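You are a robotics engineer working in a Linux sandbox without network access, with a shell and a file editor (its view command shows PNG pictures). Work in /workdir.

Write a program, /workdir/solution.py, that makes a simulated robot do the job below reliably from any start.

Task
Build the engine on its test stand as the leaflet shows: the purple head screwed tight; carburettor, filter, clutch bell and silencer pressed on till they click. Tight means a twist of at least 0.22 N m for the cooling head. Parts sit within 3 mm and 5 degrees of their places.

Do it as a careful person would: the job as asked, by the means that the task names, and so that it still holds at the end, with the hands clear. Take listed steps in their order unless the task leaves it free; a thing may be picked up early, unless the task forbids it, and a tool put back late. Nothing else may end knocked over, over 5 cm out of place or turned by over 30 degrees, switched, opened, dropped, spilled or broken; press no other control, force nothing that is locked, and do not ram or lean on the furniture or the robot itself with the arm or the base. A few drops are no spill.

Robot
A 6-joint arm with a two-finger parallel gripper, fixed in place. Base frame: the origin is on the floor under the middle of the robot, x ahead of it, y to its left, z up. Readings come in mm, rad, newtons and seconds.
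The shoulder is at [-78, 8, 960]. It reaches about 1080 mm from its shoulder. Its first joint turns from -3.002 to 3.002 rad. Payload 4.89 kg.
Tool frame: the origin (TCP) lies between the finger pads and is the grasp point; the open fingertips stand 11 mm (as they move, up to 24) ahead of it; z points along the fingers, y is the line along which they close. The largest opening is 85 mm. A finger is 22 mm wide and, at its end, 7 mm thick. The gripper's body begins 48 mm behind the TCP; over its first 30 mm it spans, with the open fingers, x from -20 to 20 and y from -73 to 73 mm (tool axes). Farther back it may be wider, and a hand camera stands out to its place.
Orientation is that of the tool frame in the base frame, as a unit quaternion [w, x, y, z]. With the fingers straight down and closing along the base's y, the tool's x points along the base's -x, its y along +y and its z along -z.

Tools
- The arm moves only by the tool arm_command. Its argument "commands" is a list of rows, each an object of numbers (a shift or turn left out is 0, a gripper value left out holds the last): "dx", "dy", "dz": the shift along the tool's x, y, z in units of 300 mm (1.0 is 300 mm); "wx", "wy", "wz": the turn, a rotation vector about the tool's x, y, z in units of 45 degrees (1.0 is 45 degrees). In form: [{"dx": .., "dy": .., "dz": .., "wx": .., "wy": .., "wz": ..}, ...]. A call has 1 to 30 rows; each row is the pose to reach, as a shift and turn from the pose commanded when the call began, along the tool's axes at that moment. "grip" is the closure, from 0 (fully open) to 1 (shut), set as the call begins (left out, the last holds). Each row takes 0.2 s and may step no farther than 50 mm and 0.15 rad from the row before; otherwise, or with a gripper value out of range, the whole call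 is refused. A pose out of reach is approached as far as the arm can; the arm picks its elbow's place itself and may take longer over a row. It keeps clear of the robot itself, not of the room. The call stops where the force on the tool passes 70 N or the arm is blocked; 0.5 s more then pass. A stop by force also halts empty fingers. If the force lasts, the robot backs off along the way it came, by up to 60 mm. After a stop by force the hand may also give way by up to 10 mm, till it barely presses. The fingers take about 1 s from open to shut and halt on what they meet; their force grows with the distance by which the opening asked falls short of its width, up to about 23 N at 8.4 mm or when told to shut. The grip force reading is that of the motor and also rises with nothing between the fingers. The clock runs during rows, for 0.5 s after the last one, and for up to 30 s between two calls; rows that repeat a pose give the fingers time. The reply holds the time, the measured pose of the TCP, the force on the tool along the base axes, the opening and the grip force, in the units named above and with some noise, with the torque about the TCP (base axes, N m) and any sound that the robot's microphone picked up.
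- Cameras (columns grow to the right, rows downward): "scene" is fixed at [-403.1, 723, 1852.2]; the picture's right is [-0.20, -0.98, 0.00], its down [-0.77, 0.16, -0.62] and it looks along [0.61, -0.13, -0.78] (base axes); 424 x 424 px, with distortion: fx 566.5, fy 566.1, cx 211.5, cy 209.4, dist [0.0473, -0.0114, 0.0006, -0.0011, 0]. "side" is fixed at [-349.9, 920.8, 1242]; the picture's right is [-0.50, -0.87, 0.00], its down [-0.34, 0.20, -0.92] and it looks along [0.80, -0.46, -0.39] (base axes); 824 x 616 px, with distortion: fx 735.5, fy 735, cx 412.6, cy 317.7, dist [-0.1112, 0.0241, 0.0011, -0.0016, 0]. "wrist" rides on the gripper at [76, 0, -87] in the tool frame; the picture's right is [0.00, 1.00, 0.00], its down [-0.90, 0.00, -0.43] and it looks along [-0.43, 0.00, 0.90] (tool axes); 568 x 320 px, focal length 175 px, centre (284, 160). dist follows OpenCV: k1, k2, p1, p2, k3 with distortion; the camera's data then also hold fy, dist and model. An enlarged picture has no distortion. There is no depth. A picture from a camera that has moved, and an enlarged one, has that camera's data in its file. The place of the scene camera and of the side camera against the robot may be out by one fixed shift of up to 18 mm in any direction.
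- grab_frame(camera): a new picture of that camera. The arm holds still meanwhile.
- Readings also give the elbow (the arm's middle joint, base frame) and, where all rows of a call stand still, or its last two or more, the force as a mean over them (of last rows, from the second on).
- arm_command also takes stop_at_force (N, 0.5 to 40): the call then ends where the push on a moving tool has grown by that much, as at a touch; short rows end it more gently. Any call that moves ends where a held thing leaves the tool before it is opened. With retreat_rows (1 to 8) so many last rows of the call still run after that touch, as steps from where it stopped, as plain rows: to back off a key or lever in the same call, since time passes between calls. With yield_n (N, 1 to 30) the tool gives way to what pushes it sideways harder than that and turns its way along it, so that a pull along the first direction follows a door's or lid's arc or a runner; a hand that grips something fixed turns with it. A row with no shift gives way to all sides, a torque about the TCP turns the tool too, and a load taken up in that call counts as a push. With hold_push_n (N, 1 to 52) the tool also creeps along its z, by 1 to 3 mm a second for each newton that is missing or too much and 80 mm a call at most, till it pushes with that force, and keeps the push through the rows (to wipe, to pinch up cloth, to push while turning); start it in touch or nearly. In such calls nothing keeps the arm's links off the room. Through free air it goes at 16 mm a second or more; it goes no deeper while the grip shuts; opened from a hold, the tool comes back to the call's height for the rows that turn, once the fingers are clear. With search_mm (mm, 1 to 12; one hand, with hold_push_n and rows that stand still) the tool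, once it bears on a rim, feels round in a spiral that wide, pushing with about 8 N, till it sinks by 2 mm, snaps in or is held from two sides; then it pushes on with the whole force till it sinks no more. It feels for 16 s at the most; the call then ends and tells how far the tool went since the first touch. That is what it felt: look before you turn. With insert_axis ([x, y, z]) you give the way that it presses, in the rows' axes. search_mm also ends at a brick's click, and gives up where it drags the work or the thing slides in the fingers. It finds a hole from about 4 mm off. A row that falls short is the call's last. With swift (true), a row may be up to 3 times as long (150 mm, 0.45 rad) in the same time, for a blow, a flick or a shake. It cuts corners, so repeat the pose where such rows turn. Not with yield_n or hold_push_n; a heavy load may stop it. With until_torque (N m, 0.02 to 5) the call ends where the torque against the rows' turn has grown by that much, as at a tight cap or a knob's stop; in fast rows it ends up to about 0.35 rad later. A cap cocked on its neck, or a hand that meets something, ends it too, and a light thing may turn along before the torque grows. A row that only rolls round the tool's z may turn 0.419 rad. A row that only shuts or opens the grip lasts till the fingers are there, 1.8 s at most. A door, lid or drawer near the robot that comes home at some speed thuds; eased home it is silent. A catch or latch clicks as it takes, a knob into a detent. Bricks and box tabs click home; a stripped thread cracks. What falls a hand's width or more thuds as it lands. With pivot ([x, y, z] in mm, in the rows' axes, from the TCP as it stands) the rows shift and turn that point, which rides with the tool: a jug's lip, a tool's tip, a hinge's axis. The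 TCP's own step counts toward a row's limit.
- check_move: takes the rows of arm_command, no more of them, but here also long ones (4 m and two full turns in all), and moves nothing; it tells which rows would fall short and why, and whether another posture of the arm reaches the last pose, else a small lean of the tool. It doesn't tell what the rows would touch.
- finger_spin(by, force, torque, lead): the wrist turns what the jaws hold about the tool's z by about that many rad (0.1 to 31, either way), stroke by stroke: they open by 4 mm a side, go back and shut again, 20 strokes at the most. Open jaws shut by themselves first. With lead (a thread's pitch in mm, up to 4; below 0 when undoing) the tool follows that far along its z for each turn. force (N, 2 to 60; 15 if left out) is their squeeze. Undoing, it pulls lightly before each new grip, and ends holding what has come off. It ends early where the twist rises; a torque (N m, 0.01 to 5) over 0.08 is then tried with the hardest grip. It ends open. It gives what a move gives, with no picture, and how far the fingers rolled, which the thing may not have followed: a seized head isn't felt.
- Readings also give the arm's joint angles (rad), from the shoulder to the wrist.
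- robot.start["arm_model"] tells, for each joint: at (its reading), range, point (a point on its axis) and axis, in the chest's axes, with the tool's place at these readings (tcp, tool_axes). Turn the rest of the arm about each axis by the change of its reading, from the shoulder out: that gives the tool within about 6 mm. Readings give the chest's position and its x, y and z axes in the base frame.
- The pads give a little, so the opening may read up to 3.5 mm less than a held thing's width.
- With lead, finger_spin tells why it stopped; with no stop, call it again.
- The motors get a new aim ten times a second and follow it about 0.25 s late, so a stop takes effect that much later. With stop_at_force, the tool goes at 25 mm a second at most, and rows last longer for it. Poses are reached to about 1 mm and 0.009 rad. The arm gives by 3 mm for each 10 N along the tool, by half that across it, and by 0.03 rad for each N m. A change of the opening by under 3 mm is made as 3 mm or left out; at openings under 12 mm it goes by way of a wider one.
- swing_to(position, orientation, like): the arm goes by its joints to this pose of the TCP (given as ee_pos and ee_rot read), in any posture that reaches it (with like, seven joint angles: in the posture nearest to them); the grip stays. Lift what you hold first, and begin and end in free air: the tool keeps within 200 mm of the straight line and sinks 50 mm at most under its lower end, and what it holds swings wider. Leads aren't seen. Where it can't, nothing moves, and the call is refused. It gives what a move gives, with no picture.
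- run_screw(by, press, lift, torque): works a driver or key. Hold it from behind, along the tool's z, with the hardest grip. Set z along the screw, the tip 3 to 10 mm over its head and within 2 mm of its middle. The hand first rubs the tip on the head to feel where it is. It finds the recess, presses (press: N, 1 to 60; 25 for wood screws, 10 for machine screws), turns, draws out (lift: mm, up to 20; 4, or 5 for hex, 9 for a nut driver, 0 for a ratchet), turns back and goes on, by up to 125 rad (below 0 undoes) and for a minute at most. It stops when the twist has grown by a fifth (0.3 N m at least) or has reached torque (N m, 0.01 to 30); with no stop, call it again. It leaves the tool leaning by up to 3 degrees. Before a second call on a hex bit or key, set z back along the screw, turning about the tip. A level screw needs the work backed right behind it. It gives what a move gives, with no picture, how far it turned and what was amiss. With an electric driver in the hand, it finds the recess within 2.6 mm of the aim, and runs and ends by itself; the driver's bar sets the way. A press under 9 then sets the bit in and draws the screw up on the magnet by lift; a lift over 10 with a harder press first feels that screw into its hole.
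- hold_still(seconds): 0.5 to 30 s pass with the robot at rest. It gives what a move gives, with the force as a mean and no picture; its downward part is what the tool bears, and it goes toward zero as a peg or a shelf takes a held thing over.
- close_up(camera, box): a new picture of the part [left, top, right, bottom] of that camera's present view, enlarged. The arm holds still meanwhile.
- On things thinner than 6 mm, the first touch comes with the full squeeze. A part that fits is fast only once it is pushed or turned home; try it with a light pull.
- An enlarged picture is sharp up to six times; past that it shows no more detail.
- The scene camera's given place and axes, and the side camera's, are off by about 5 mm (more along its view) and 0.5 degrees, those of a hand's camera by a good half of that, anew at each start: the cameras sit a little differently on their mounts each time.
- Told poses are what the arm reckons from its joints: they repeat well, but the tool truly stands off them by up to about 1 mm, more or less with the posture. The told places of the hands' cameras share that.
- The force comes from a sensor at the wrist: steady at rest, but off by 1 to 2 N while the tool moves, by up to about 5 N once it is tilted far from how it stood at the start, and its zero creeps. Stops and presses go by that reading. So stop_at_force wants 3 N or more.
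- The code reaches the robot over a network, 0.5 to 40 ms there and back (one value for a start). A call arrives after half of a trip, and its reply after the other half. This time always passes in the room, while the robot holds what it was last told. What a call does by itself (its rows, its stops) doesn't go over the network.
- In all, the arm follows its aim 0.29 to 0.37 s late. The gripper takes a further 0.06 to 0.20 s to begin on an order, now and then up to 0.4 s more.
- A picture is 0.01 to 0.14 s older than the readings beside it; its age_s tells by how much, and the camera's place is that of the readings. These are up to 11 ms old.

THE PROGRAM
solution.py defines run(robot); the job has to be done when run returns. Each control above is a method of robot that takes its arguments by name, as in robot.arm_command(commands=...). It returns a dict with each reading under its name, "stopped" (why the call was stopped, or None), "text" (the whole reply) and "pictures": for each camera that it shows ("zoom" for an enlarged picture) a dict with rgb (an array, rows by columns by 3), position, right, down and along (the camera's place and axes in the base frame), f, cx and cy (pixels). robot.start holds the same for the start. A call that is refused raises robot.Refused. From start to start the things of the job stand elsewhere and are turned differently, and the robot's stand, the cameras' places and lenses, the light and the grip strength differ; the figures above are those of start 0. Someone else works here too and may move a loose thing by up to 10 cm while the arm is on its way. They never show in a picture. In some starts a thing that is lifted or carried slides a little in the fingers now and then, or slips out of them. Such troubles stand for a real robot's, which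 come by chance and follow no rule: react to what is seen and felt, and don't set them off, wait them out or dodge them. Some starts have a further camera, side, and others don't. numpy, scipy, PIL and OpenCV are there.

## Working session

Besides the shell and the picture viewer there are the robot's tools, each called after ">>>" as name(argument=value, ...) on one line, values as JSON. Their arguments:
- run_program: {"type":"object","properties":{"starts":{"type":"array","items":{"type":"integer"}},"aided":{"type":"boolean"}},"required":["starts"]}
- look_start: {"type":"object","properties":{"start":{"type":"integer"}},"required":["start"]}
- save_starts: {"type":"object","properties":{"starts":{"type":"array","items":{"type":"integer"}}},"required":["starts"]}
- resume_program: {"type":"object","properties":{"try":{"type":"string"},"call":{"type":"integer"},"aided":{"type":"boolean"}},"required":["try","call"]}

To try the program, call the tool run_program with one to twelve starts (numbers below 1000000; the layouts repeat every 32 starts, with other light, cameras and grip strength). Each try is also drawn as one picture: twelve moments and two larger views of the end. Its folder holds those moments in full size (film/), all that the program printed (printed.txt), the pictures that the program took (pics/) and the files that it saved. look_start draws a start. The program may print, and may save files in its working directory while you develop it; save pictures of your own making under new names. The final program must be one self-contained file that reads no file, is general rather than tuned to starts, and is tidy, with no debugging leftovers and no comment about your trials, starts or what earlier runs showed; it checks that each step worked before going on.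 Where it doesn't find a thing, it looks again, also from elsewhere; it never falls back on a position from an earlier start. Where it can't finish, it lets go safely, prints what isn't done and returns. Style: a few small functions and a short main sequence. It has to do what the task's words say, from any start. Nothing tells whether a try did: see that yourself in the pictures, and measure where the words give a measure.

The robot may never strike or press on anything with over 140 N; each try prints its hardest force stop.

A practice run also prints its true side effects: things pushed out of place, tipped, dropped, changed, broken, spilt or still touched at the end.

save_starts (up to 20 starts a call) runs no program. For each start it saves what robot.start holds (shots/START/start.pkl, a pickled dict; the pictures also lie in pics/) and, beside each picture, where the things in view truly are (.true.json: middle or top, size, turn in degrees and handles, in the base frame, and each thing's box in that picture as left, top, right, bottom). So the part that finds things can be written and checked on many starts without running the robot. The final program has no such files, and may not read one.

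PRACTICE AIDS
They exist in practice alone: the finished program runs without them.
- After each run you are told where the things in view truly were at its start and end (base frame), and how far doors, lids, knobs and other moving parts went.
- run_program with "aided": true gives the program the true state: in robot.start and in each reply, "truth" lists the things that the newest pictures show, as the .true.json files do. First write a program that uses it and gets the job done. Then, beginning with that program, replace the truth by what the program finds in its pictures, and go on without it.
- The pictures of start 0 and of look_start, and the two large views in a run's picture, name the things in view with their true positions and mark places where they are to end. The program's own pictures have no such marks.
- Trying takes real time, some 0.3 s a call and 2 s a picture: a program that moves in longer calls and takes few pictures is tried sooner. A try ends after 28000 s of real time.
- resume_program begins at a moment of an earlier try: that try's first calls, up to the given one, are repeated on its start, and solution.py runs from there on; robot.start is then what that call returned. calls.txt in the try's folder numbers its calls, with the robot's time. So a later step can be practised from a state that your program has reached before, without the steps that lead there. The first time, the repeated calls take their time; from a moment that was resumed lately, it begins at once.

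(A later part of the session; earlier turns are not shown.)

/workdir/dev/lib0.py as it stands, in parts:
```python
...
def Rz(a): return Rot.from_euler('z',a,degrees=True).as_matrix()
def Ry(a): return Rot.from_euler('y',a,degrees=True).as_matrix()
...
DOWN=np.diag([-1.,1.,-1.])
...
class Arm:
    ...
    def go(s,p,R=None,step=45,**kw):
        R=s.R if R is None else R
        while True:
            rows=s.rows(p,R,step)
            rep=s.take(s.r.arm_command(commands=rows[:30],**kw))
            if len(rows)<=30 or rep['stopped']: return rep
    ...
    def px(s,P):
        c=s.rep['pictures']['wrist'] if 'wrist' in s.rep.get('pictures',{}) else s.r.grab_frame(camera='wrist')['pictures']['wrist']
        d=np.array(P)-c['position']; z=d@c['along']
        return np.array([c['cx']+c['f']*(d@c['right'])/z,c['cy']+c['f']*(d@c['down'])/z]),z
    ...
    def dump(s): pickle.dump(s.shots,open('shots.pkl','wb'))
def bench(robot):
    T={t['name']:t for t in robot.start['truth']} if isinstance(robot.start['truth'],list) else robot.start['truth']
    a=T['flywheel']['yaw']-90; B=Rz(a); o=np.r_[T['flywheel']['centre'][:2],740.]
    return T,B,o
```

```bash
cd /workdir && ls runs/003_start0 runs/003_start0/pics; cat runs/003_start0/calls.txt | cut -c1-200|head -5; python3 -c "
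import pickle
from PIL import Image
S=pickle.load(open('runs/003_start0/shots.pkl','rb'))
ks=['leaf','leaf10','leaf11','stand','standz']
W=Image.new('RGB',(568*2,320*3))
for k,n in enumerate(ks):
    W.paste(Image.fromarray(S[n]['rgb'][::-1,::-1]),(568*(k%2),320*(k//2)))
W.save('v/m.png')
"
```

```text
runs/003_start0:
calls.txt
film
film.png
pics
printed.txt
shots.pkl
solution.py

runs/003_start0/pics:
000_scene.json
000_scene.png
000_side.json
000_side.png
000_wrist.json
000_wrist.png
002_wrist.json
002_wrist.png
003_zoom.json
003_zoom.png
004_zoom.json
004_zoom.png
005_zoom.json
005_zoom.png
006_zoom.json
006_zoom.png
007_zoom.json
007_zoom.png
008_zoom.json
008_zoom.png
011_wrist.json
011_wrist.png
012_zoom.json
012_zoom.png
013_zoom.json
013_zoom.png
014_zoom.json
014_zoom.png
015_zoom.json
015_zoom.png
1 4.2 s arm_command
2 4.2 s grab_frame
3 4.2 s close_up
4 4.2 s close_up
5 4.2 s close_up
```

View /workdir/v/m.png

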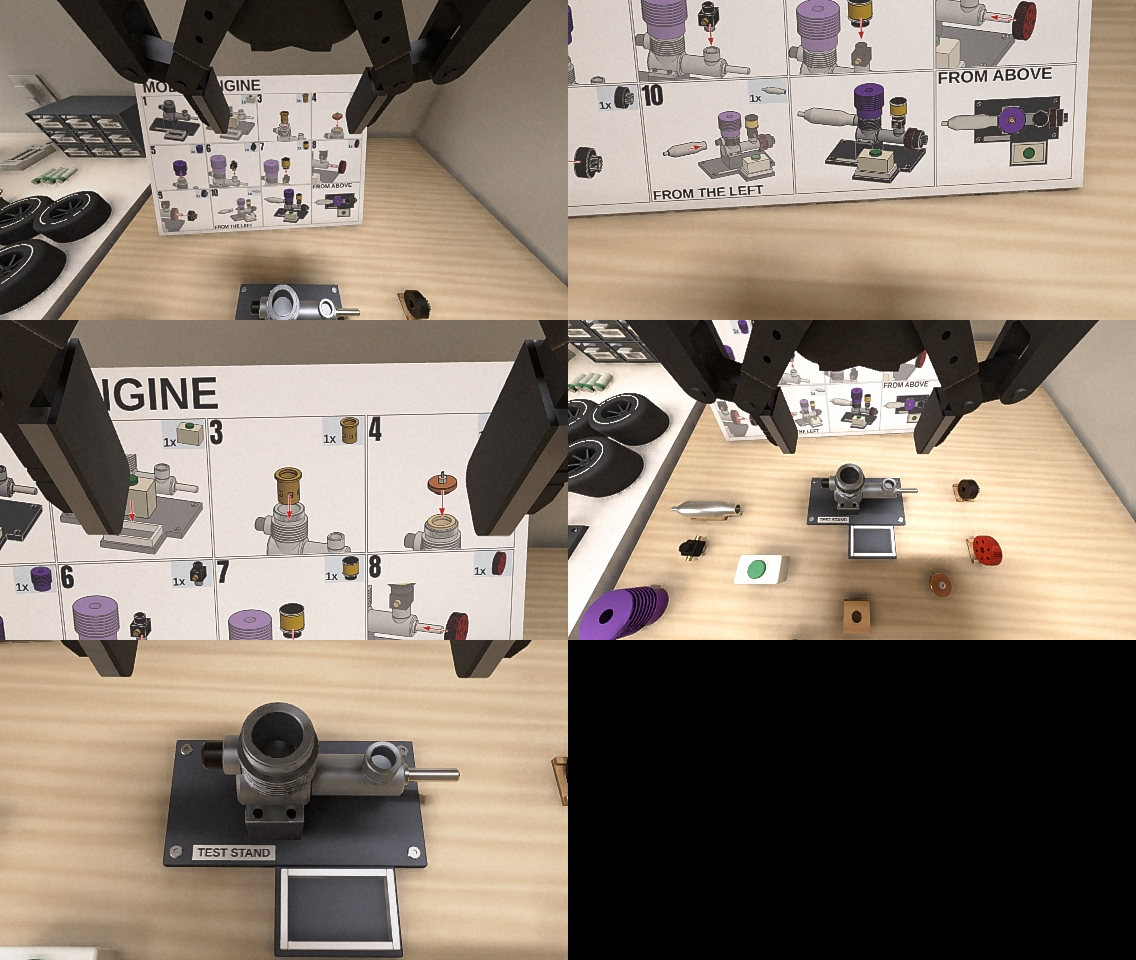

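```bash
cd /workdir && cat >> dev/lib0.py <<'E'
def mosaic(A,name,P,hw,hh,k=6):
    (u,v),z=A.px(P); w,h=568/k,320/k
    nx=int(np.ceil(2*hw*175/z/w)); ny=int(np.ceil(2*hh*175/z/h))
    u0=np.clip(u-nx*w/2,0,568-nx*w); v0=np.clip(v-ny*h/2,0,320-ny*h)
    tiles=[[A.r.close_up(camera='wrist',box=[float(x) for x in (u0+i*w,v0+j*h,u0+(i+1)*w,v0+(j+1)*h)])['pictures']['zoom'] for i in range(nx)] for j in range(ny)]
    pic=dict(tiles[0][0]); pic['rgb']=np.vstack([np.hstack([t['rgb'] for t in r]) for r in tiles]); pic['ee']=(A.p,A.R)
    pic['tiles']=[(t['f'],t['cx'],t['cy']) for r in tiles for t in r]; pic['box']=(u0,v0)
    A.shots[name]=pic
E
cat dev/lib0.py > solution.py; cat >> solution.py <<'E'
def run(robot):
    T,B,o=bench(robot); A=Arm(robot)
    W=lambda *p:o+B@np.array(p,float)
    rep=A.go(W(170,243,310),B@Ry(-50)@DOWN)
    mosaic(A,'leaf',W(314,243,133),240,170,5)
    def view(name,P,yaw,pitch,dist,hw,hh):
        R=B@Rz(yaw)@Ry(-pitch)@DOWN
        along=R@np.array([-0.3,0,0.954]); cam=np.array(P)-along*dist
        p=cam-R@np.array([76,0,-87.])
        if p[2]<860: print('low',name,p); return
        A.go(np.r_[A.p[:2],max(A.p[2],930)]); A.go(np.r_[p[:2],max(p[2],930)],R); rep=A.go(p,R)
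        print(name,np.round(A.p-p,1),rep['stopped'])
        mosaic(A,name,P,hw,hh)
    E=W(85,190,50)
    view('e0',E,0,-17,230,100,75)
    view('e1',E,0,40,230,100,75)
    view('e2',E,90,40,230,90,70)
    view('e3',E,0,0,230,100,75)
    view('e4',E,-90,40,230,90,70)
    for n in ['carburettor','air filter','cooling head','silencer','fuel tank','cylinder liner','glow plug insert','flywheel','clutch bell']:
        P=T[n]['centre']; s=n.split()[-1][:4]
        view(s+'0',P,0,-17,230,50,30)
        view(s+'1',P,-60,25,230,50,30)
        view(s+'2',P,0,30,230,50,30)
        view(s+'3',P,70,25,230,50,30)
    A.dump()
E
```

```text
(no output)
```

>>> run_program(starts=[0], aided=true)

```text
start 0: the program ran to its end; ended at 186 s after 244 calls; force stops 0; side effects: none; picture: runs/004_start0/film.png
truly, at the start (base frame, mm): cylinder liner middle [303.0, 527.0, 755.0], turned 163.0 degrees; glow plug insert middle [493.0, 441.0, 751.0], turned 141.0 degrees; flywheel middle [573.0, 424.0, 763.0], turned 135.0 degrees; fuel tank middle [334.0, 628.0, 762.0], turned -45.0 degrees; cooling head middle [191.0, 703.0, 764.0], turned 30.0 degrees; carburettor middle [275.0, 723.0, 758.0], turned 131.0 degrees; air filter middle [190.0, 585.0, 758.0], turned -27.0 degrees; silencer middle [313.0, 769.0, 757.0], turned -45.0 degrees; clutch bell middle [644.0, 487.0, 760.0], turned 135.0 degrees; rod eye middle [-28.0, 856.0, 765.0], turned -45.0 degrees; spring retainer middle [25.0, 894.0, 754.0], turned -45.0 degrees
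truly, at the end (base frame, mm): cylinder liner middle [303.0, 527.0, 755.0], turned 163.0 degrees; glow plug insert middle [493.0, 441.0, 751.0], turned 141.0 degrees; flywheel middle [573.0, 424.0, 763.0], turned 135.0 degrees; fuel tank middle [334.0, 628.0, 762.0], turned -45.0 degrees; cooling head middle [191.0, 703.0, 764.0], turned 30.0 degrees; carburettor middle [275.0, 723.0, 758.0], turned 131.0 degrees; air filter middle [190.0, 585.0, 758.0], turned -27.0 degrees; silencer middle [313.0, 769.0, 757.0], turned -45.0 degrees; clutch bell middle [644.0, 487.0, 760.0], turned 135.0 degrees; engine leaflet middle [623.0, 818.0, 873.0], turned -41.0 degrees
e0 [-0.1 -0.5 -0.5] None
e1 [ 0.6  0.2 -0. ] None
e2 [-0.4 -0.3 -0. ] None
e3 [ 0.4 -0.1  0.4] None
e4 [ 1.  -0.7 -0. ] None
carb0 [0.7 0.6 0.3] None
carb1 [0.5 0.4 0.2] None
carb2 [-0.1 -0.4  0.1] None
carb3 [-0.3  0.4 -0.3] None
filt0 [-0.1 -0.4  0. ] None
filt1 [ 0.1 -0.3  0.6] None
filt2 [ 0.1  0.2 -0.8] None
filt3 [-0.1 -0.6  0.3] None
head0 [-0.  -0.8 -0.8] None
head1 [ 0.  -0.2 -0.7] None
head2 [-0.7  0.4 -0.2] None
head3 [ 0.2  0.4 -0.1] None
sile0 [-7.5 -8.2 35.8] None
sile1 [-0.6 -0.1  0. ] None
sile2 [-0.2  0.1 -0.4] None
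sile3 [-0.2 -0.7 -0.4] None
tank0 [-0.5 -0.2 -0.4] None
tank1 [-0.3 -0.2  0.2] None
tank2 [0.  0.1 0. ] None
tank3 [ 0.2 -0.6  0.4] None
line0 [-0.1  0.4  0. ] None
line1 [ 0.  -0.3 -0.3] None
line2 [ 0.5  0.1 -0.2] None
line3 [0.  0.6 0.1] None
inse0 [ 0.8 -0.2 -0.3] None
inse1 [ 0.   0.3 -0.3] None
inse2 [ 0.1 -0.3 -0.3] None
inse3 [-0.4 -0.7 -0.2] None
flyw0 [0.1 0.1 0.6] None
flyw1 [ 0.2 -0.3 -0.8] None
flyw2 [ 0.   0.1 -0.2] None
flyw3 [-0.2 -0.  -0.9] None
bell0 [-0.1 -0.   0.4] None
bell1 [ 0.4  0.5 -0.1] None
bell2 [0.  0.7 0.2] None
bell3 [-0.1 -0.2 -0.1] None
```

```bash
cd /workdir; python3 -c "
import pickle
from PIL import Image
S=pickle.load(open('runs/004_start0/shots.pkl','rb'))
print({k:v['rgb'].shape[:2] for k,v in S.items() if k[0] in 'elc'}); print(S['e0']['tiles'],S['e0']['box'])
im=Image.fromarray(S['leaf']['rgb'][::-1,::-1]); w,h=im.size; im.crop((w//2-680,0,w//2+680,h)).save('v/m.png')
"
```

```text
{'leaf': (1280, 1704), 'e0': (960, 1136), 'e1': (960, 1136), 'e2': (960, 1136), 'e3': (960, 1136), 'e4': (960, 1136), 'carb0': (320, 568), 'carb1': (320, 568), 'carb2': (320, 568), 'carb3': (320, 568), 'line0': (320, 568), 'line1': (320, 568), 'line2': (320, 568), 'line3': (320, 568)}
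[(1049.9, 568.0, 623.9), (1050.9, 0.0, 624.4), (1049.9, 568.0, 304.2), (1050.9, 0.0, 304.4), (1048.9, 567.7, -15.6), (1048.9, 0.6, -15.6)] (np.float64(189.30404876457004), np.float64(55.96566179855091))
```

View /workdir/v/m.png

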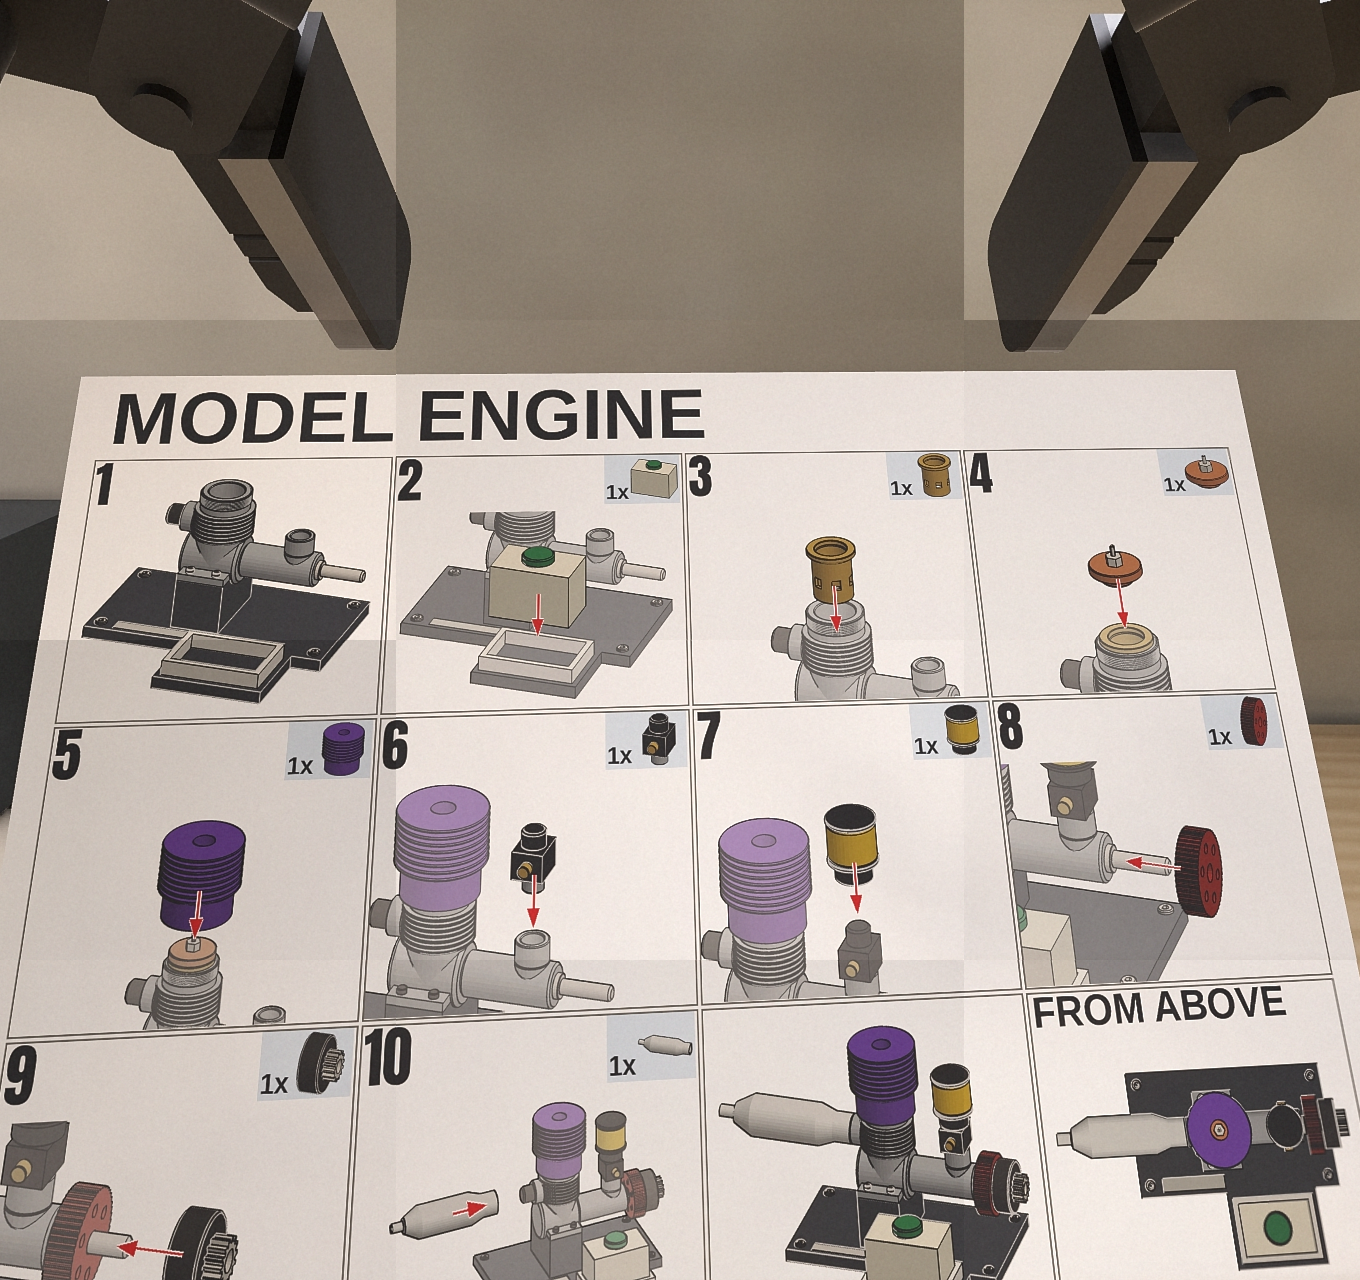

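```bash
cd /workdir && python3 -c "
import pickle
from PIL import Image
S=pickle.load(open('runs/004_start0/shots.pkl','rb'))
ns=['carb','filt','head','tank','line','inse','flyw','bell']
W=Image.new('RGB',(200*8,200*4))
for i,n in enumerate(ns):
  for j in range(4):
    im=Image.fromarray(S[n+str(j)]['rgb'][::-1,::-1]); h=160 if n in('head','tank') else 115
    W.paste(im.crop((284-h,160-h,284+h,160+h)).resize((200,200),Image.LANCZOS),(200*i,200*j))
W.save('v/m.png')
W=Image.new('RGB',(800*2,600*2))
for k,n in enumerate(['e0','e1','e2','e4']):
    im=Image.fromarray(S[n]['rgb'][::-1,::-1]).crop((118,130,1018,805)).resize((800,600),Image.LANCZOS)
    W.paste(im,(800*(k%2),600*(k//2)))
W.save('v/m2.png')
"
```

```text
(no output)
```

View /workdir/v/m.png

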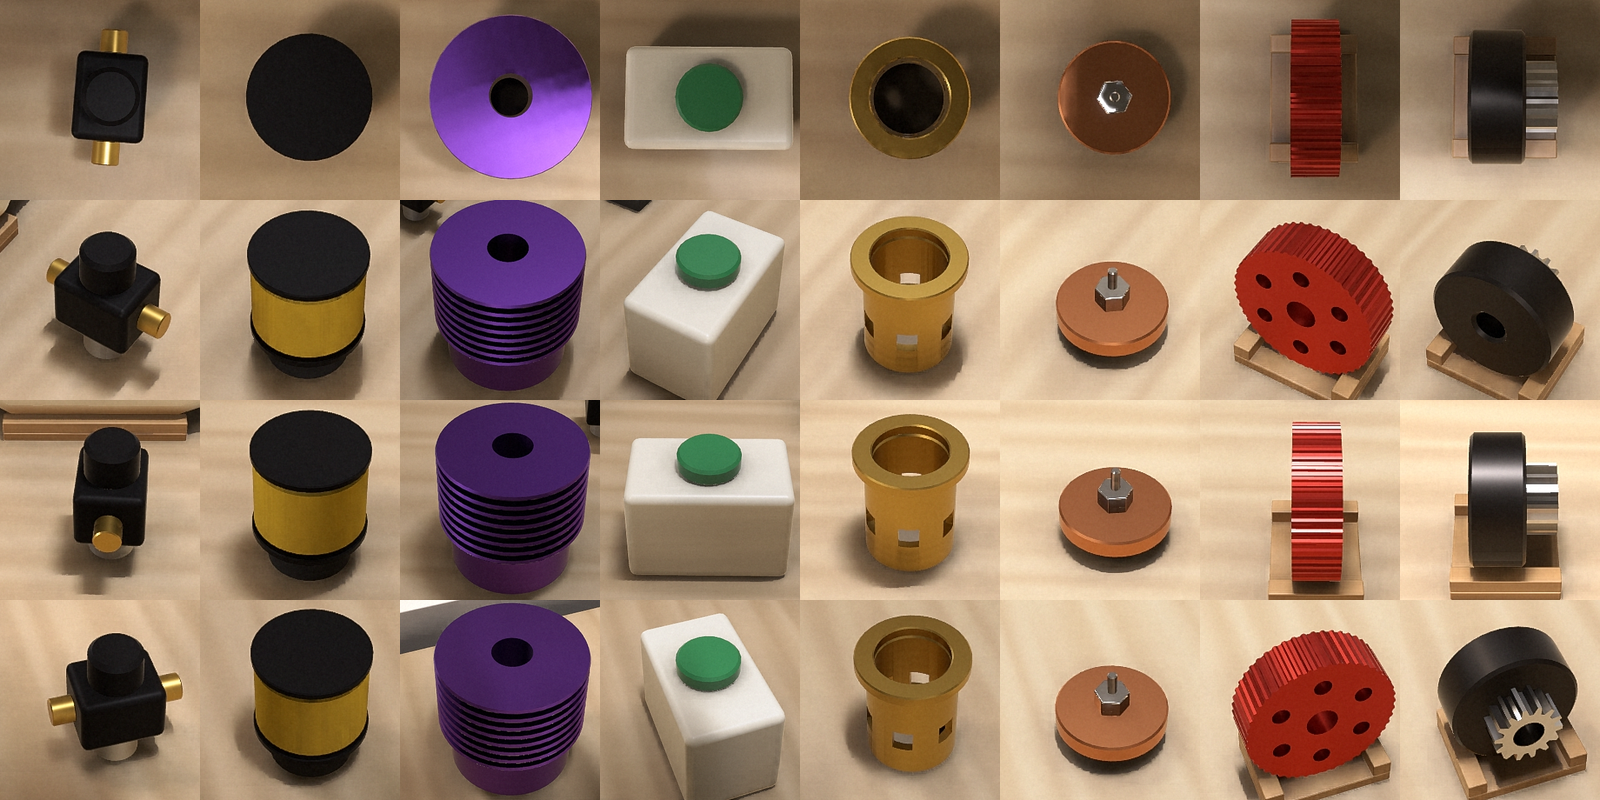

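View /workdir/v/m2.png

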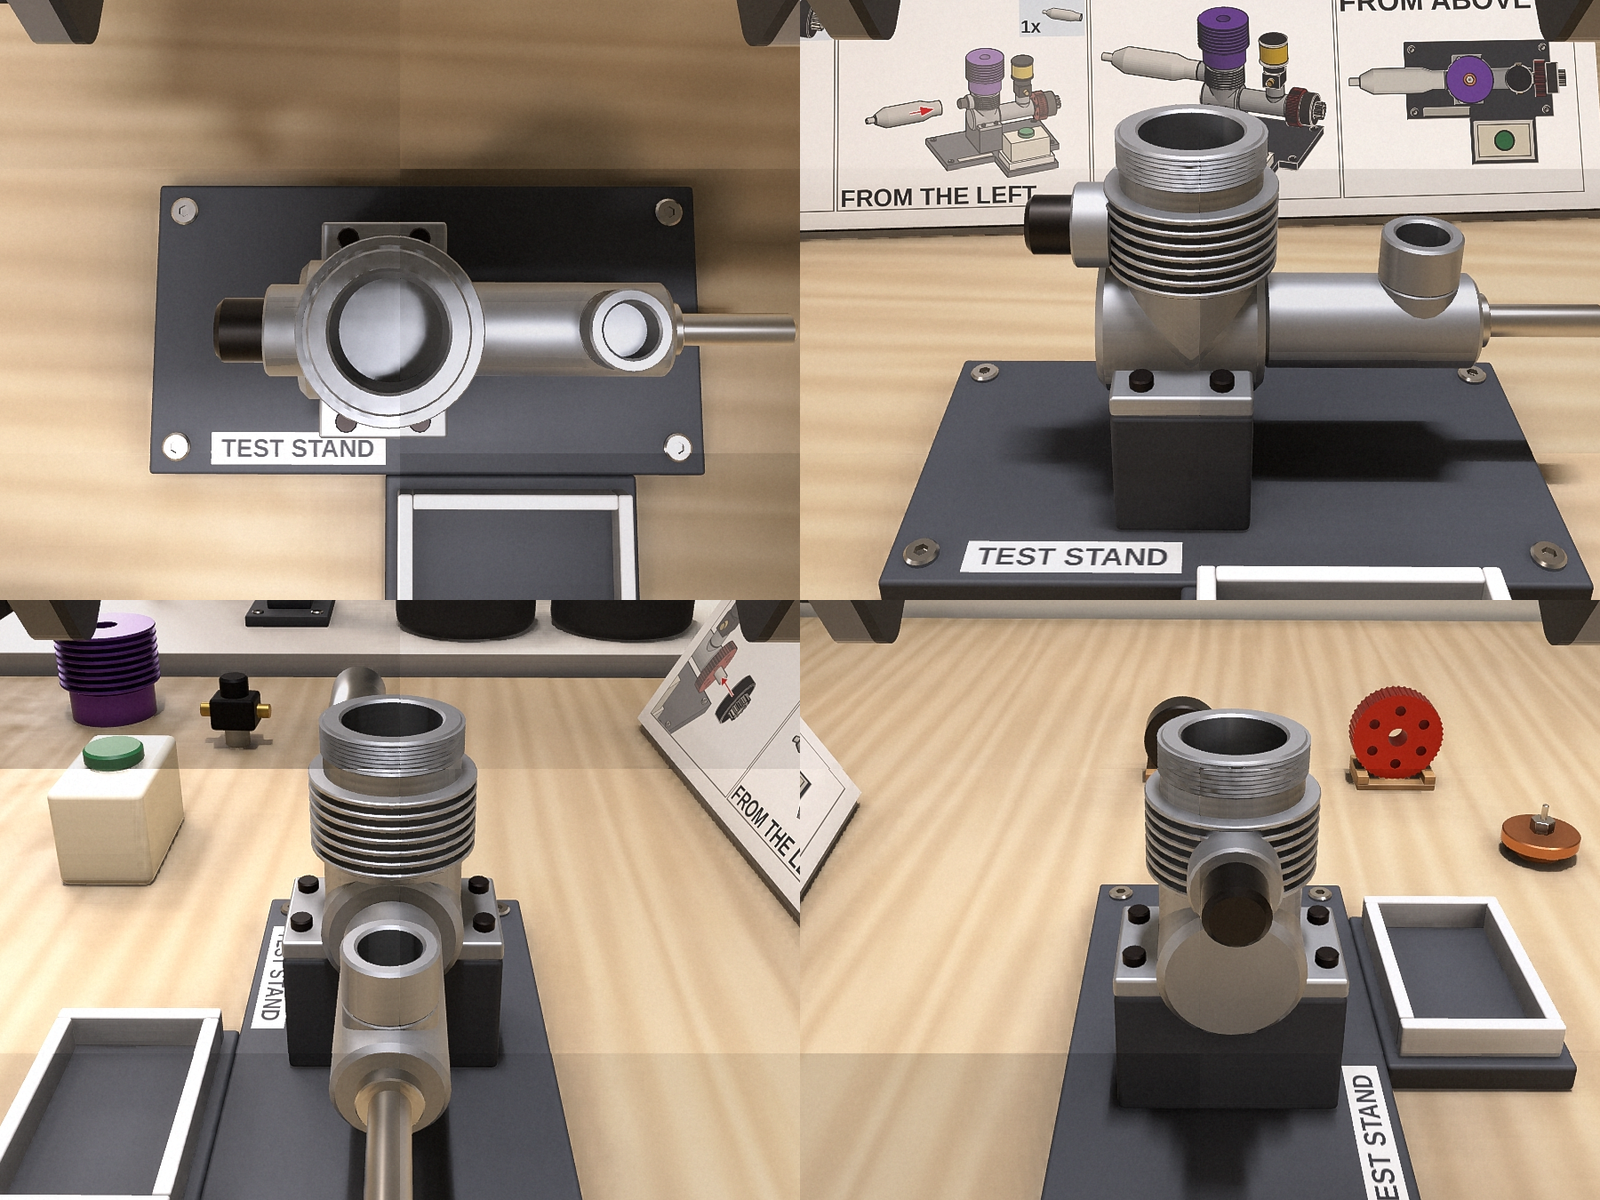

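```bash
cd /workdir && cat > dev/tri.py <<'E'
import pickle,numpy as np,sys
sys.path.insert(0,'dev')
from lib0 import *
S=pickle.load(open('runs/004_start0/shots.pkl','rb'))
B=Rz(45);o=np.array([573,424,740.])
def ray(n,x,y):
    x%=800;y%=600
    c=S[n];u=1136-(118+x*1.125);v=960-(130+y*1.125)
    d=c['along']+c['right']*(u-c['cx'])/c['f']+c['down']*(v-c['cy'])/c['f']
    return B.T@(c['position']-o),B.T@d/np.linalg.norm(d)
def tri(*obs):
    A=np.zeros((3,3));b=np.zeros(3);rs=[ray(*x) for x in obs]
    for p,d in rs: M=np.eye(3)-np.outer(d,d);A+=M;b+=M@p
    X=np.linalg.solve(A,b); return np.round(X,1),[round(float(np.linalg.norm(np.cross(X-p,d))),1) for p,d in rs]
print('bore',tri(('e0',390,332),('e1',1191,131)),tri(('e2',392,718),('e4',1233,734)))
print('sock',tri(('e0',628,328),('e1',1423,233)))
print('FL',tri(('e0',184,211),('e1',984,371)));print('FR',tri(('e0',668,211),('e1',1472,373)))
print('NL',tri(('e0',175,446),('e1',920,551)));print('NR',tri(('e0',677,447),('e1',1549,553)))
print('cFL',tri(('e0',161,186),('e1',965,361)));print('cFR',tri(('e0',692,187),('e1',1492,364)))
print('cNL',tri(('e0',150,473),('e1',879,581)));print('cNR',tri(('e0',705,474),('e1',1593,583)))
print('stub',tri(('e0',214,330),('e1',1025,224)),tri(('e0',263,330),('e1',1072,224)))
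print('shaft',tri(('e0',684,328),('e1',1491,320)))
print('tray',tri(('e0',399,494),('e1',1198,566)),tri(('e0',633,495),('e1',1500,568)))
from PIL import Image
W=Image.new('RGB',(568*2,320*2))
for j in range(4): W.paste(Image.fromarray(S['sile'+str(j)]['rgb'][::-1,::-1]),(568*(j%2),320*(j//2)))
W.save('v/m.png')
E
python3 dev/tri.py
```

```text
bore (array([ 80.6, 191.8,  98.8]), [0.1, 0.1]) (array([ 80.7, 195.1,  98.3]), [2.6, 2.6])
sock (array([ 80.9, 139.6,  73.3]), [0.7, 0.7])
FL (array([114.3, 252.6,  11.1]), [0.2, 0.2])
FR (array([114.1, 112. ,  10.2]), [0.3, 0.3])
NL (array([ 48.3, 253.2,  10.1]), [0.1, 0.1])
NR (array([ 47.6, 112.3,   9.9]), [0.4, 0.4])
cFL (array([121.9, 260. ,   9.2]), [0.2, 0.2])
cFR (array([121.4, 104. ,   8.1]), [0.4, 0.4])
cNL (array([ 40.8, 260.2,   9. ]), [0.1, 0.1])
cNR (array([ 40.2, 104.8,   8.9]), [0.1, 0.1])
stub (array([ 80.8, 229.9,  76.1]), [0.1, 0.1]) (array([ 80.8, 219.3,  76.1]), [0.2, 0.2])
shaft (array([ 80.8, 120.8,  49.9]), [0.3, 0.3])
tray (array([ 36.6, 190.5,  17.9]), [0.0, 0.0]) (array([ 36.2, 127.3,  17.7]), [0.1, 0.1])
```

View /workdir/v/m.png

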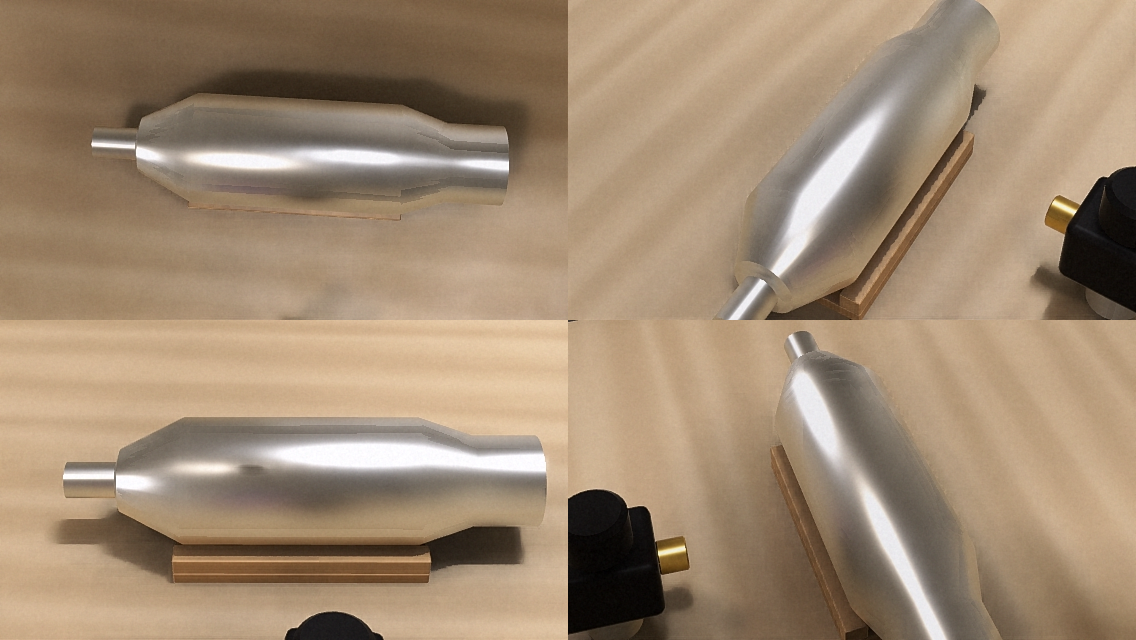

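```bash
cd /workdir && cat > dev/fit0.py <<'E'
"""dev bundle adjuster with free shape parameters"""
import numpy as np, cv2, pickle
from scipy.spatial.transform import Rotation as Rot
from scipy.optimize import least_squares
def pose(v):
    T=np.eye(4);T[:3,3]=v[:3];T[:3,:3]=Rot.from_rotvec(v[3:]).as_matrix();return T
def app(T,P): return P@T[:3,:3].T+T[:3,3]
AX={'z':np.eye(3),'y':np.array([[0,1,0],[0,0,1],[1,0,0.]]),'x':np.array([[0,0,1],[1,0,0],[0,1,0.]])}
class Lathe:
    def __init__(s,prof,axis='z',at=(0,0,0),hole=False,edges=True):
        s.h,s.r=np.array(prof,float).T; s.A=AX[axis]; s.at=np.array(at,float); s.hole=hole; s.e=edges
    def inside(s,P,m):
        Q=(P-s.at)@s.A; h=Q[...,2]
        return (h>s.h[0]+m)&(h<s.h[-1]-m)&(np.hypot(Q[...,0],Q[...,1])<np.interp(h,s.h,s.r)-m)
    def edges(s,eye,ref):
        e=(eye-s.at)@s.A; P=[];T=[]
        for h,r,r0 in zip(s.h,s.r,ref.r):
            a=np.linspace(0,2*np.pi,max(8,int(r0*5)),endpoint=False)
            P.append(np.c_[r*np.cos(a),r*np.sin(a),a*0+h]);T.append(np.c_[-np.sin(a),np.cos(a),a*0])
        for i in range(len(s.h)-1):
            L=ref.h[i+1]-ref.h[i]
            if L<1.5 or s.hole: continue
            k=(s.r[i+1]-s.r[i])/(s.h[i+1]-s.h[i]); c=(s.r[i]+k*(e[2]-s.h[i]))/np.hypot(e[0],e[1])
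            for sg in(-1,1):
                a=np.arctan2(e[1],e[0])+sg*np.arccos(np.clip(c,-1,1)); n=int(L/1.2); t=(np.arange(n)+.5)/n
                A=np.array([s.r[i]*np.cos(a),s.r[i]*np.sin(a),s.h[i]]);B=np.array([s.r[i+1]*np.cos(a),s.r[i+1]*np.sin(a),s.h[i+1]])
                P.append(A+t[:,None]*(B-A)+(0 if abs(c)<1 else 1e5));T.append(np.tile((B-A)/np.linalg.norm(B-A),(n,1)))
        return np.vstack(P)@s.A.T+s.at,np.vstack(T)@s.A.T
class Box:
    def __init__(s,lo,hi,hole=False,edges=True): s.lo=np.array(lo,float);s.hi=np.array(hi,float);s.hole=hole;s.e=edges
    def inside(s,P,m): return ((P>s.lo+m)&(P<s.hi-m)).all(-1)
    def edges(s,eye,ref):
        P=[];T=[]
        for k in range(3):
            n=max(1,int((ref.hi-ref.lo)[k]/1.5))
            for a in(0,1):
                for b in(0,1):
                    f=np.roll(np.c_[(np.arange(n)+1)/(n+1),np.full(n,a),np.full(n,b)],k,1)
                    P.append(s.lo+f*(s.hi-s.lo));T.append(np.tile(np.eye(3)[k],(n,1)))
        return np.vstack(P),np.vstack(T)
def alledges(model,eye,ref):
    E=[s.edges(eye,r) for s,r in zip(model,ref) if s.e]
    return np.vstack([e[0] for e in E]),np.vstack([e[1] for e in E])
def visible(model,P,eye):
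    d=eye-P;d/=np.linalg.norm(d,axis=1)[:,None]
    Q=P[:,None]+d[:,None]*np.r_[np.arange(0,10,.7),np.arange(10,130,2.5)][None,:,None]
    pos=np.zeros(Q.shape[:2],bool);neg=pos.copy()
    for s in model:
        if s.hole: neg|=s.inside(Q,-.15)
        else: pos|=s.inside(Q,.15)
    return ~(pos&~neg).any(1)&(np.abs(P).max(1)<1e4)
def camT(c):
    T=np.eye(4);T[:3,:3]=Rot.from_matrix(np.c_[c['right'],c['down'],c['along']]).as_matrix();T[:3,3]=c['position'];return T
def proj(c,Q): return Q[:,:2]/Q[:,2:]*c['f']+[c['cx']-.5,c['cy']-.5]
def prep(c):
    if 'img' not in c: c['img']=cv2.GaussianBlur(np.sqrt(c['rgb'].astype(np.float32))*16,(0,0),1.0)
    return c['img']
def search(c,uv,nrm,R):
    img=prep(c);t=np.arange(-R-1,R+1.1,.5);tan=np.c_[-nrm[:,1],nrm[:,0]];acc=0
    for k in(-2,0,2):
        X=(uv[:,None]+k*tan[:,None]+t[None,:,None]*nrm[:,None]).astype(np.float32)
        acc=acc+cv2.remap(img,X[...,0],X[...,1],cv2.INTER_LINEAR,borderMode=cv2.BORDER_REPLICATE)/3
    g=np.linalg.norm(acc[:,2:]-acc[:,:-2],axis=2);t=t[1:-1]
    pk=(g[:,1:-1]>=g[:,2:])&(g[:,1:-1]>=g[:,:-2]);sc=np.sqrt(g[:,1:-1])*pk*np.exp(-.5*(t[1:-1]/(R*.7))**2)
    j=sc.argmax(1)+1;i=np.arange(len(j));a,b,d=g[i,j-1],g[i,j],g[i,j+1]
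    off=t[j]+.25*(a-d)/np.minimum(a-2*b+d,-1e-6)
    return off,np.where(sc.max(1)>0,b,0)
def match(c,M,model,R):
    eye=np.linalg.inv(M)[:3,3];P,T=alledges(model,eye,model);ok=visible(model,P,eye)
    uv=proj(c,app(M,P));t=proj(c,app(M,P+T*.1))-uv;L=np.linalg.norm(t,axis=1);h,w=c['rgb'].shape[:2]
    ok&=(uv[:,0]>4)&(uv[:,0]<w-5)&(uv[:,1]>4)&(uv[:,1]<h-5)&(L>.02*c['f']/app(M,P)[:,2])
    idx=np.flatnonzero(ok);n=np.c_[t[idx,1],-t[idx,0]]/L[idx,None]
    if not len(idx): return idx,n,n,np.zeros(0),n
    off,g=search(c,uv[idx],n,R)
    return idx,uv[idx]+off[:,None]*n,n,np.clip((g-2.5)/6,0,1),uv[idx]
def overlay(c,M,model,scale=1,crop=None):
    idx,tg,n,w,uv=match(c,M,model,3);im=cv2.resize(c['rgb'],None,fx=scale,fy=scale,interpolation=cv2.INTER_CUBIC if scale>1 else cv2.INTER_AREA).copy()
    for p,q,ww in zip(uv,tg,w):
        col=(0,255,0) if ww>.2 and np.linalg.norm(p-q)<1.2 else (255,0,0)
        cv2.circle(im,tuple(np.round(((p+.5)*scale-.5)*8).astype(int)),6,col,-1,cv2.LINE_AA,3)
    if crop:
        m=((uv.min(0)+uv.max(0))/2*scale);im=cv2.getRectSubPix(im,crop,(float(int(m[0]))+.5,float(int(m[1]))+.5))
    return im[::-1,::-1]
def bundle(obs,par,sig,Mof,shape,Rs=(12,8,5,3,2,2),verbose=True):
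    """obs: list of (pic,key); par: dict of values; sig: dict of prior sigmas for free ones; Mof(par,pic,key)->model to camera; shape(par,key)->model"""
    keys=list(sig);p0=np.array([par[k] for k in keys],float);sg=np.array([sig[k] for k in keys]);x=p0.copy()
    D=lambda x:{**par,**dict(zip(keys,x))}
    for R in Rs:
        p=D(x);ms=[]
        for c,k in obs:
            ref=shape(p,k);ms.append((ref,)+match(c,Mof(p,c,k),ref,R))
        def one(p,o,m):
            c,k=o;ref,idx,tg,n,w,_=m;M=Mof(p,c,k);P,_=alledges(shape(p,k),np.linalg.inv(M)[:3,3],ref)
            return np.clip(((proj(c,app(M,P[idx]))-tg)*n).sum(1),-50,50)
        class Spy(dict):
            def __getitem__(s,k): s.seen.add(k);return dict.__getitem__(s,k)
        r=[];J=[]
        for o,m in zip(obs,ms):
            sp=Spy(p);sp.seen=set();r0=one(sp,o,m);j=np.zeros((len(r0),len(x)))
            for i,k in enumerate(keys):
                if k in sp.seen: e=sg[i]*1e-3;j[:,i]=(one({**p,k:p[k]+e},o,m)-r0)/e
            r.append(r0);J.append(j)
        r=np.concatenate(r);J=np.vstack(J);w0=np.concatenate([m[4] for m in ms]);dx=x*0
        for it in range(8):
            w=w0/(1+((r+J@dx)/(R/3))**2)**2/4
            dx=-np.linalg.solve(J.T@(J*w[:,None])+np.diag(sg**-2.),J.T@(w*r)+(x-p0)/sg**2)
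        x=x+dx
    if verbose: e=np.abs(r+J@dx)[w0>.2];print('n',len(r),'inl',round((e<1).sum()/len(r),2),'med',round(np.median(e),2))
    return D(x)
E
cat > dev/stand0.py <<'E'
import sys;sys.path.insert(0,'dev')
from fit0 import *
P0=dict(px=40,py0=-87,py1=68,pz=8,top=98,rb=11.5,rt=16.5,rf=20,zf=84,sy=-52,sz=72,sro=9.5,sri=6.2,cz=49,cr=3.7,cy1=-99,cy0=-71,nr=11.5,ny=-68,ez=75,er=7,ey1=38,ey0=27.5,er2=10,
 tx=-65.5,ty=-33,tz=17,tox=21,toy=32,tix=17.5,tiy=28.5,lx0=-38,lx1=-29,ly0=2,ly1=51)
def stand(p,k=None):
    g=lambda k:p[k]
    return [Box((-g('px'),g('py0'),0),(g('px'),g('py1'),g('pz'))),
     Box((g('lx0'),g('ly0'),g('pz')),(g('lx1'),g('ly1'),g('pz')+.01)),
     Box((-26,-15,8),(26,15,47),edges=False),Lathe([(-20,19),(20,19)],'y',(0,0,49),edges=False),Lathe([(49,18),(62,18),(62.1,20),(84,20)],edges=False),
     Lathe([(84,16.4),(g('top')-1,16.4)],edges=False),Lathe([(g('top')-1.2,g('rt')),(g('top'),g('rt')-1.2)]),Lathe([(66,g('rb')),(g('top'),g('rb'))],hole=True),
     Lathe([(58,g('sro')),(g('sz')-.8,g('sro')),(g('sz'),g('sro')-.8)],at=(0,g('sy'),0)),Lathe([(61,g('sri')),(g('sz'),g('sri'))],at=(0,g('sy'),0),hole=True),
     Lathe([(g('ny'),g('nr')),(-15,g('nr'))],'y',(0,0,g('cz'))),Lathe([(g('cy1'),g('cr')),(g('cy0'),g('cr'))],'y',(0,0,g('cz'))),
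     Lathe([(15,g('er2')),(g('ey0'),g('er2'))],'y',(0,0,g('ez'))),Lathe([(g('ey0'),g('er')),(g('ey1'),g('er'))],'y',(0,0,g('ez'))),
     Box((-90,-68,0),(-39,2,8.3),edges=False),
     Box((g('tx')-g('tox'),g('ty')-g('toy'),8),(g('tx')+g('tox'),g('ty')+g('toy'),g('tz'))),Box((g('tx')-g('tix'),g('ty')-g('tiy'),8),(g('tx')+g('tix'),g('ty')+g('tiy'),g('tz')),hole=True)]
def vec(p,n): return np.array([p[n+str(i)] for i in range(6)])
if __name__=='__main__':
    S=pickle.load(open('runs/004_start0/shots.pkl','rb'))
    Bn=pose([573,424,740,0,0,np.pi/4])
    par=dict(P0);sig={}
    def add(n,v,s):
        for i in range(6):
            par[n+str(i)]=v[i]
            if s[i]: sig[n+str(i)]=s[i]
    add('c',[2.5,0,0,0,0,0],[3,3,3,.005,.005,.005]);add('s',[80.5,195,0,0,0,0],[5,5,2,0,0,.02])
    obs=[(S[f'e{i}'],f'e{i}') for i in range(5)]
    for _,k in obs: add(k,[0]*6,[.15]*3+[.0003]*3)
    Mof=lambda p,c,k:np.linalg.inv(camT(c)@pose(vec(p,'c')+vec(p,k)))@Bn@pose(vec(p,'s'))
    par=bundle(obs,par,sig,Mof,stand,(20,14,10,8))
    print(vec(par,'c').round(4),vec(par,'s').round(4))
    sig.update({k:1.5 for k in P0})
    par=bundle(obs,par,sig,Mof,stand,(10,8,6,5,4,3,2,2))
    print(vec(par,'c').round(4),vec(par,'s').round(4));print({k:round(float(par[k]),2) for k in P0})
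    for _,k in obs: print(k,vec(par,k)[:3].round(2))
    pickle.dump(par,open('dev/stand.pkl','wb'))
    ims=[overlay(c,Mof(par,c,k),stand(par),.8,(760,520)) for c,k in obs]
    cv2.imwrite('v/m.png',np.vstack([np.hstack([ims[3],ims[1]]),np.hstack([ims[2],ims[4]])])[...,::-1])
E
time python3 dev/stand0.py
```

```text
n 6345 inl 0.38 med 1.49
[ 2.5978e+00  1.1634e+00  1.3756e+00  6.0000e-03  1.9000e-03 -4.2000e-03] [8.073790e+01 1.950142e+02 6.279000e-01 0.000000e+00 0.000000e+00
 3.300000e-03]
n 6248 inl 0.78 med 0.3
[ 2.5789e+00  6.1340e-01  6.0520e-01  3.5000e-03  1.7000e-03 -4.8000e-03] [8.069470e+01 1.949712e+02 4.647000e-01 0.000000e+00 0.000000e+00
 1.000000e-04]
{'px': 40.74, 'py0': -87.4, 'py1': 68.1, 'pz': 8.13, 'top': 98.04, 'rb': 11.56, 'rt': 16.6, 'rf': 20.0, 'zf': 84.0, 'sy': -52.69, 'sz': 72.75, 'sro': 9.31, 'sri': 6.64, 'cz': 49.19, 'cr': 3.84, 'cy1': -98.79, 'cy0': -69.67, 'nr': 11.25, 'ny': -67.38, 'ez': 74.74, 'er': 6.47, 'ey1': 36.86, 'ey0': 26.29, 'er2': 9.77, 'tx': -65.4, 'ty': -33.16, 'tz': 17.2, 'tox': 20.9, 'toy': 31.71, 'tix': 17.02, 'tiy': 27.71, 'lx0': -38.09, 'lx1': -29.21, 'ly0': 2.01, 'ly1': 50.93}
e0 [ 0.12  0.04 -0.13]
e1 [ 0.26 -0.39 -0.04]
e2 [-0.31  0.2  -0.25]
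e3 [0.15 0.07 0.03]
e4 [-0.21  0.08  0.38]
real	0m17.154s
user	0m18.206s
sys	0m0.396s
```

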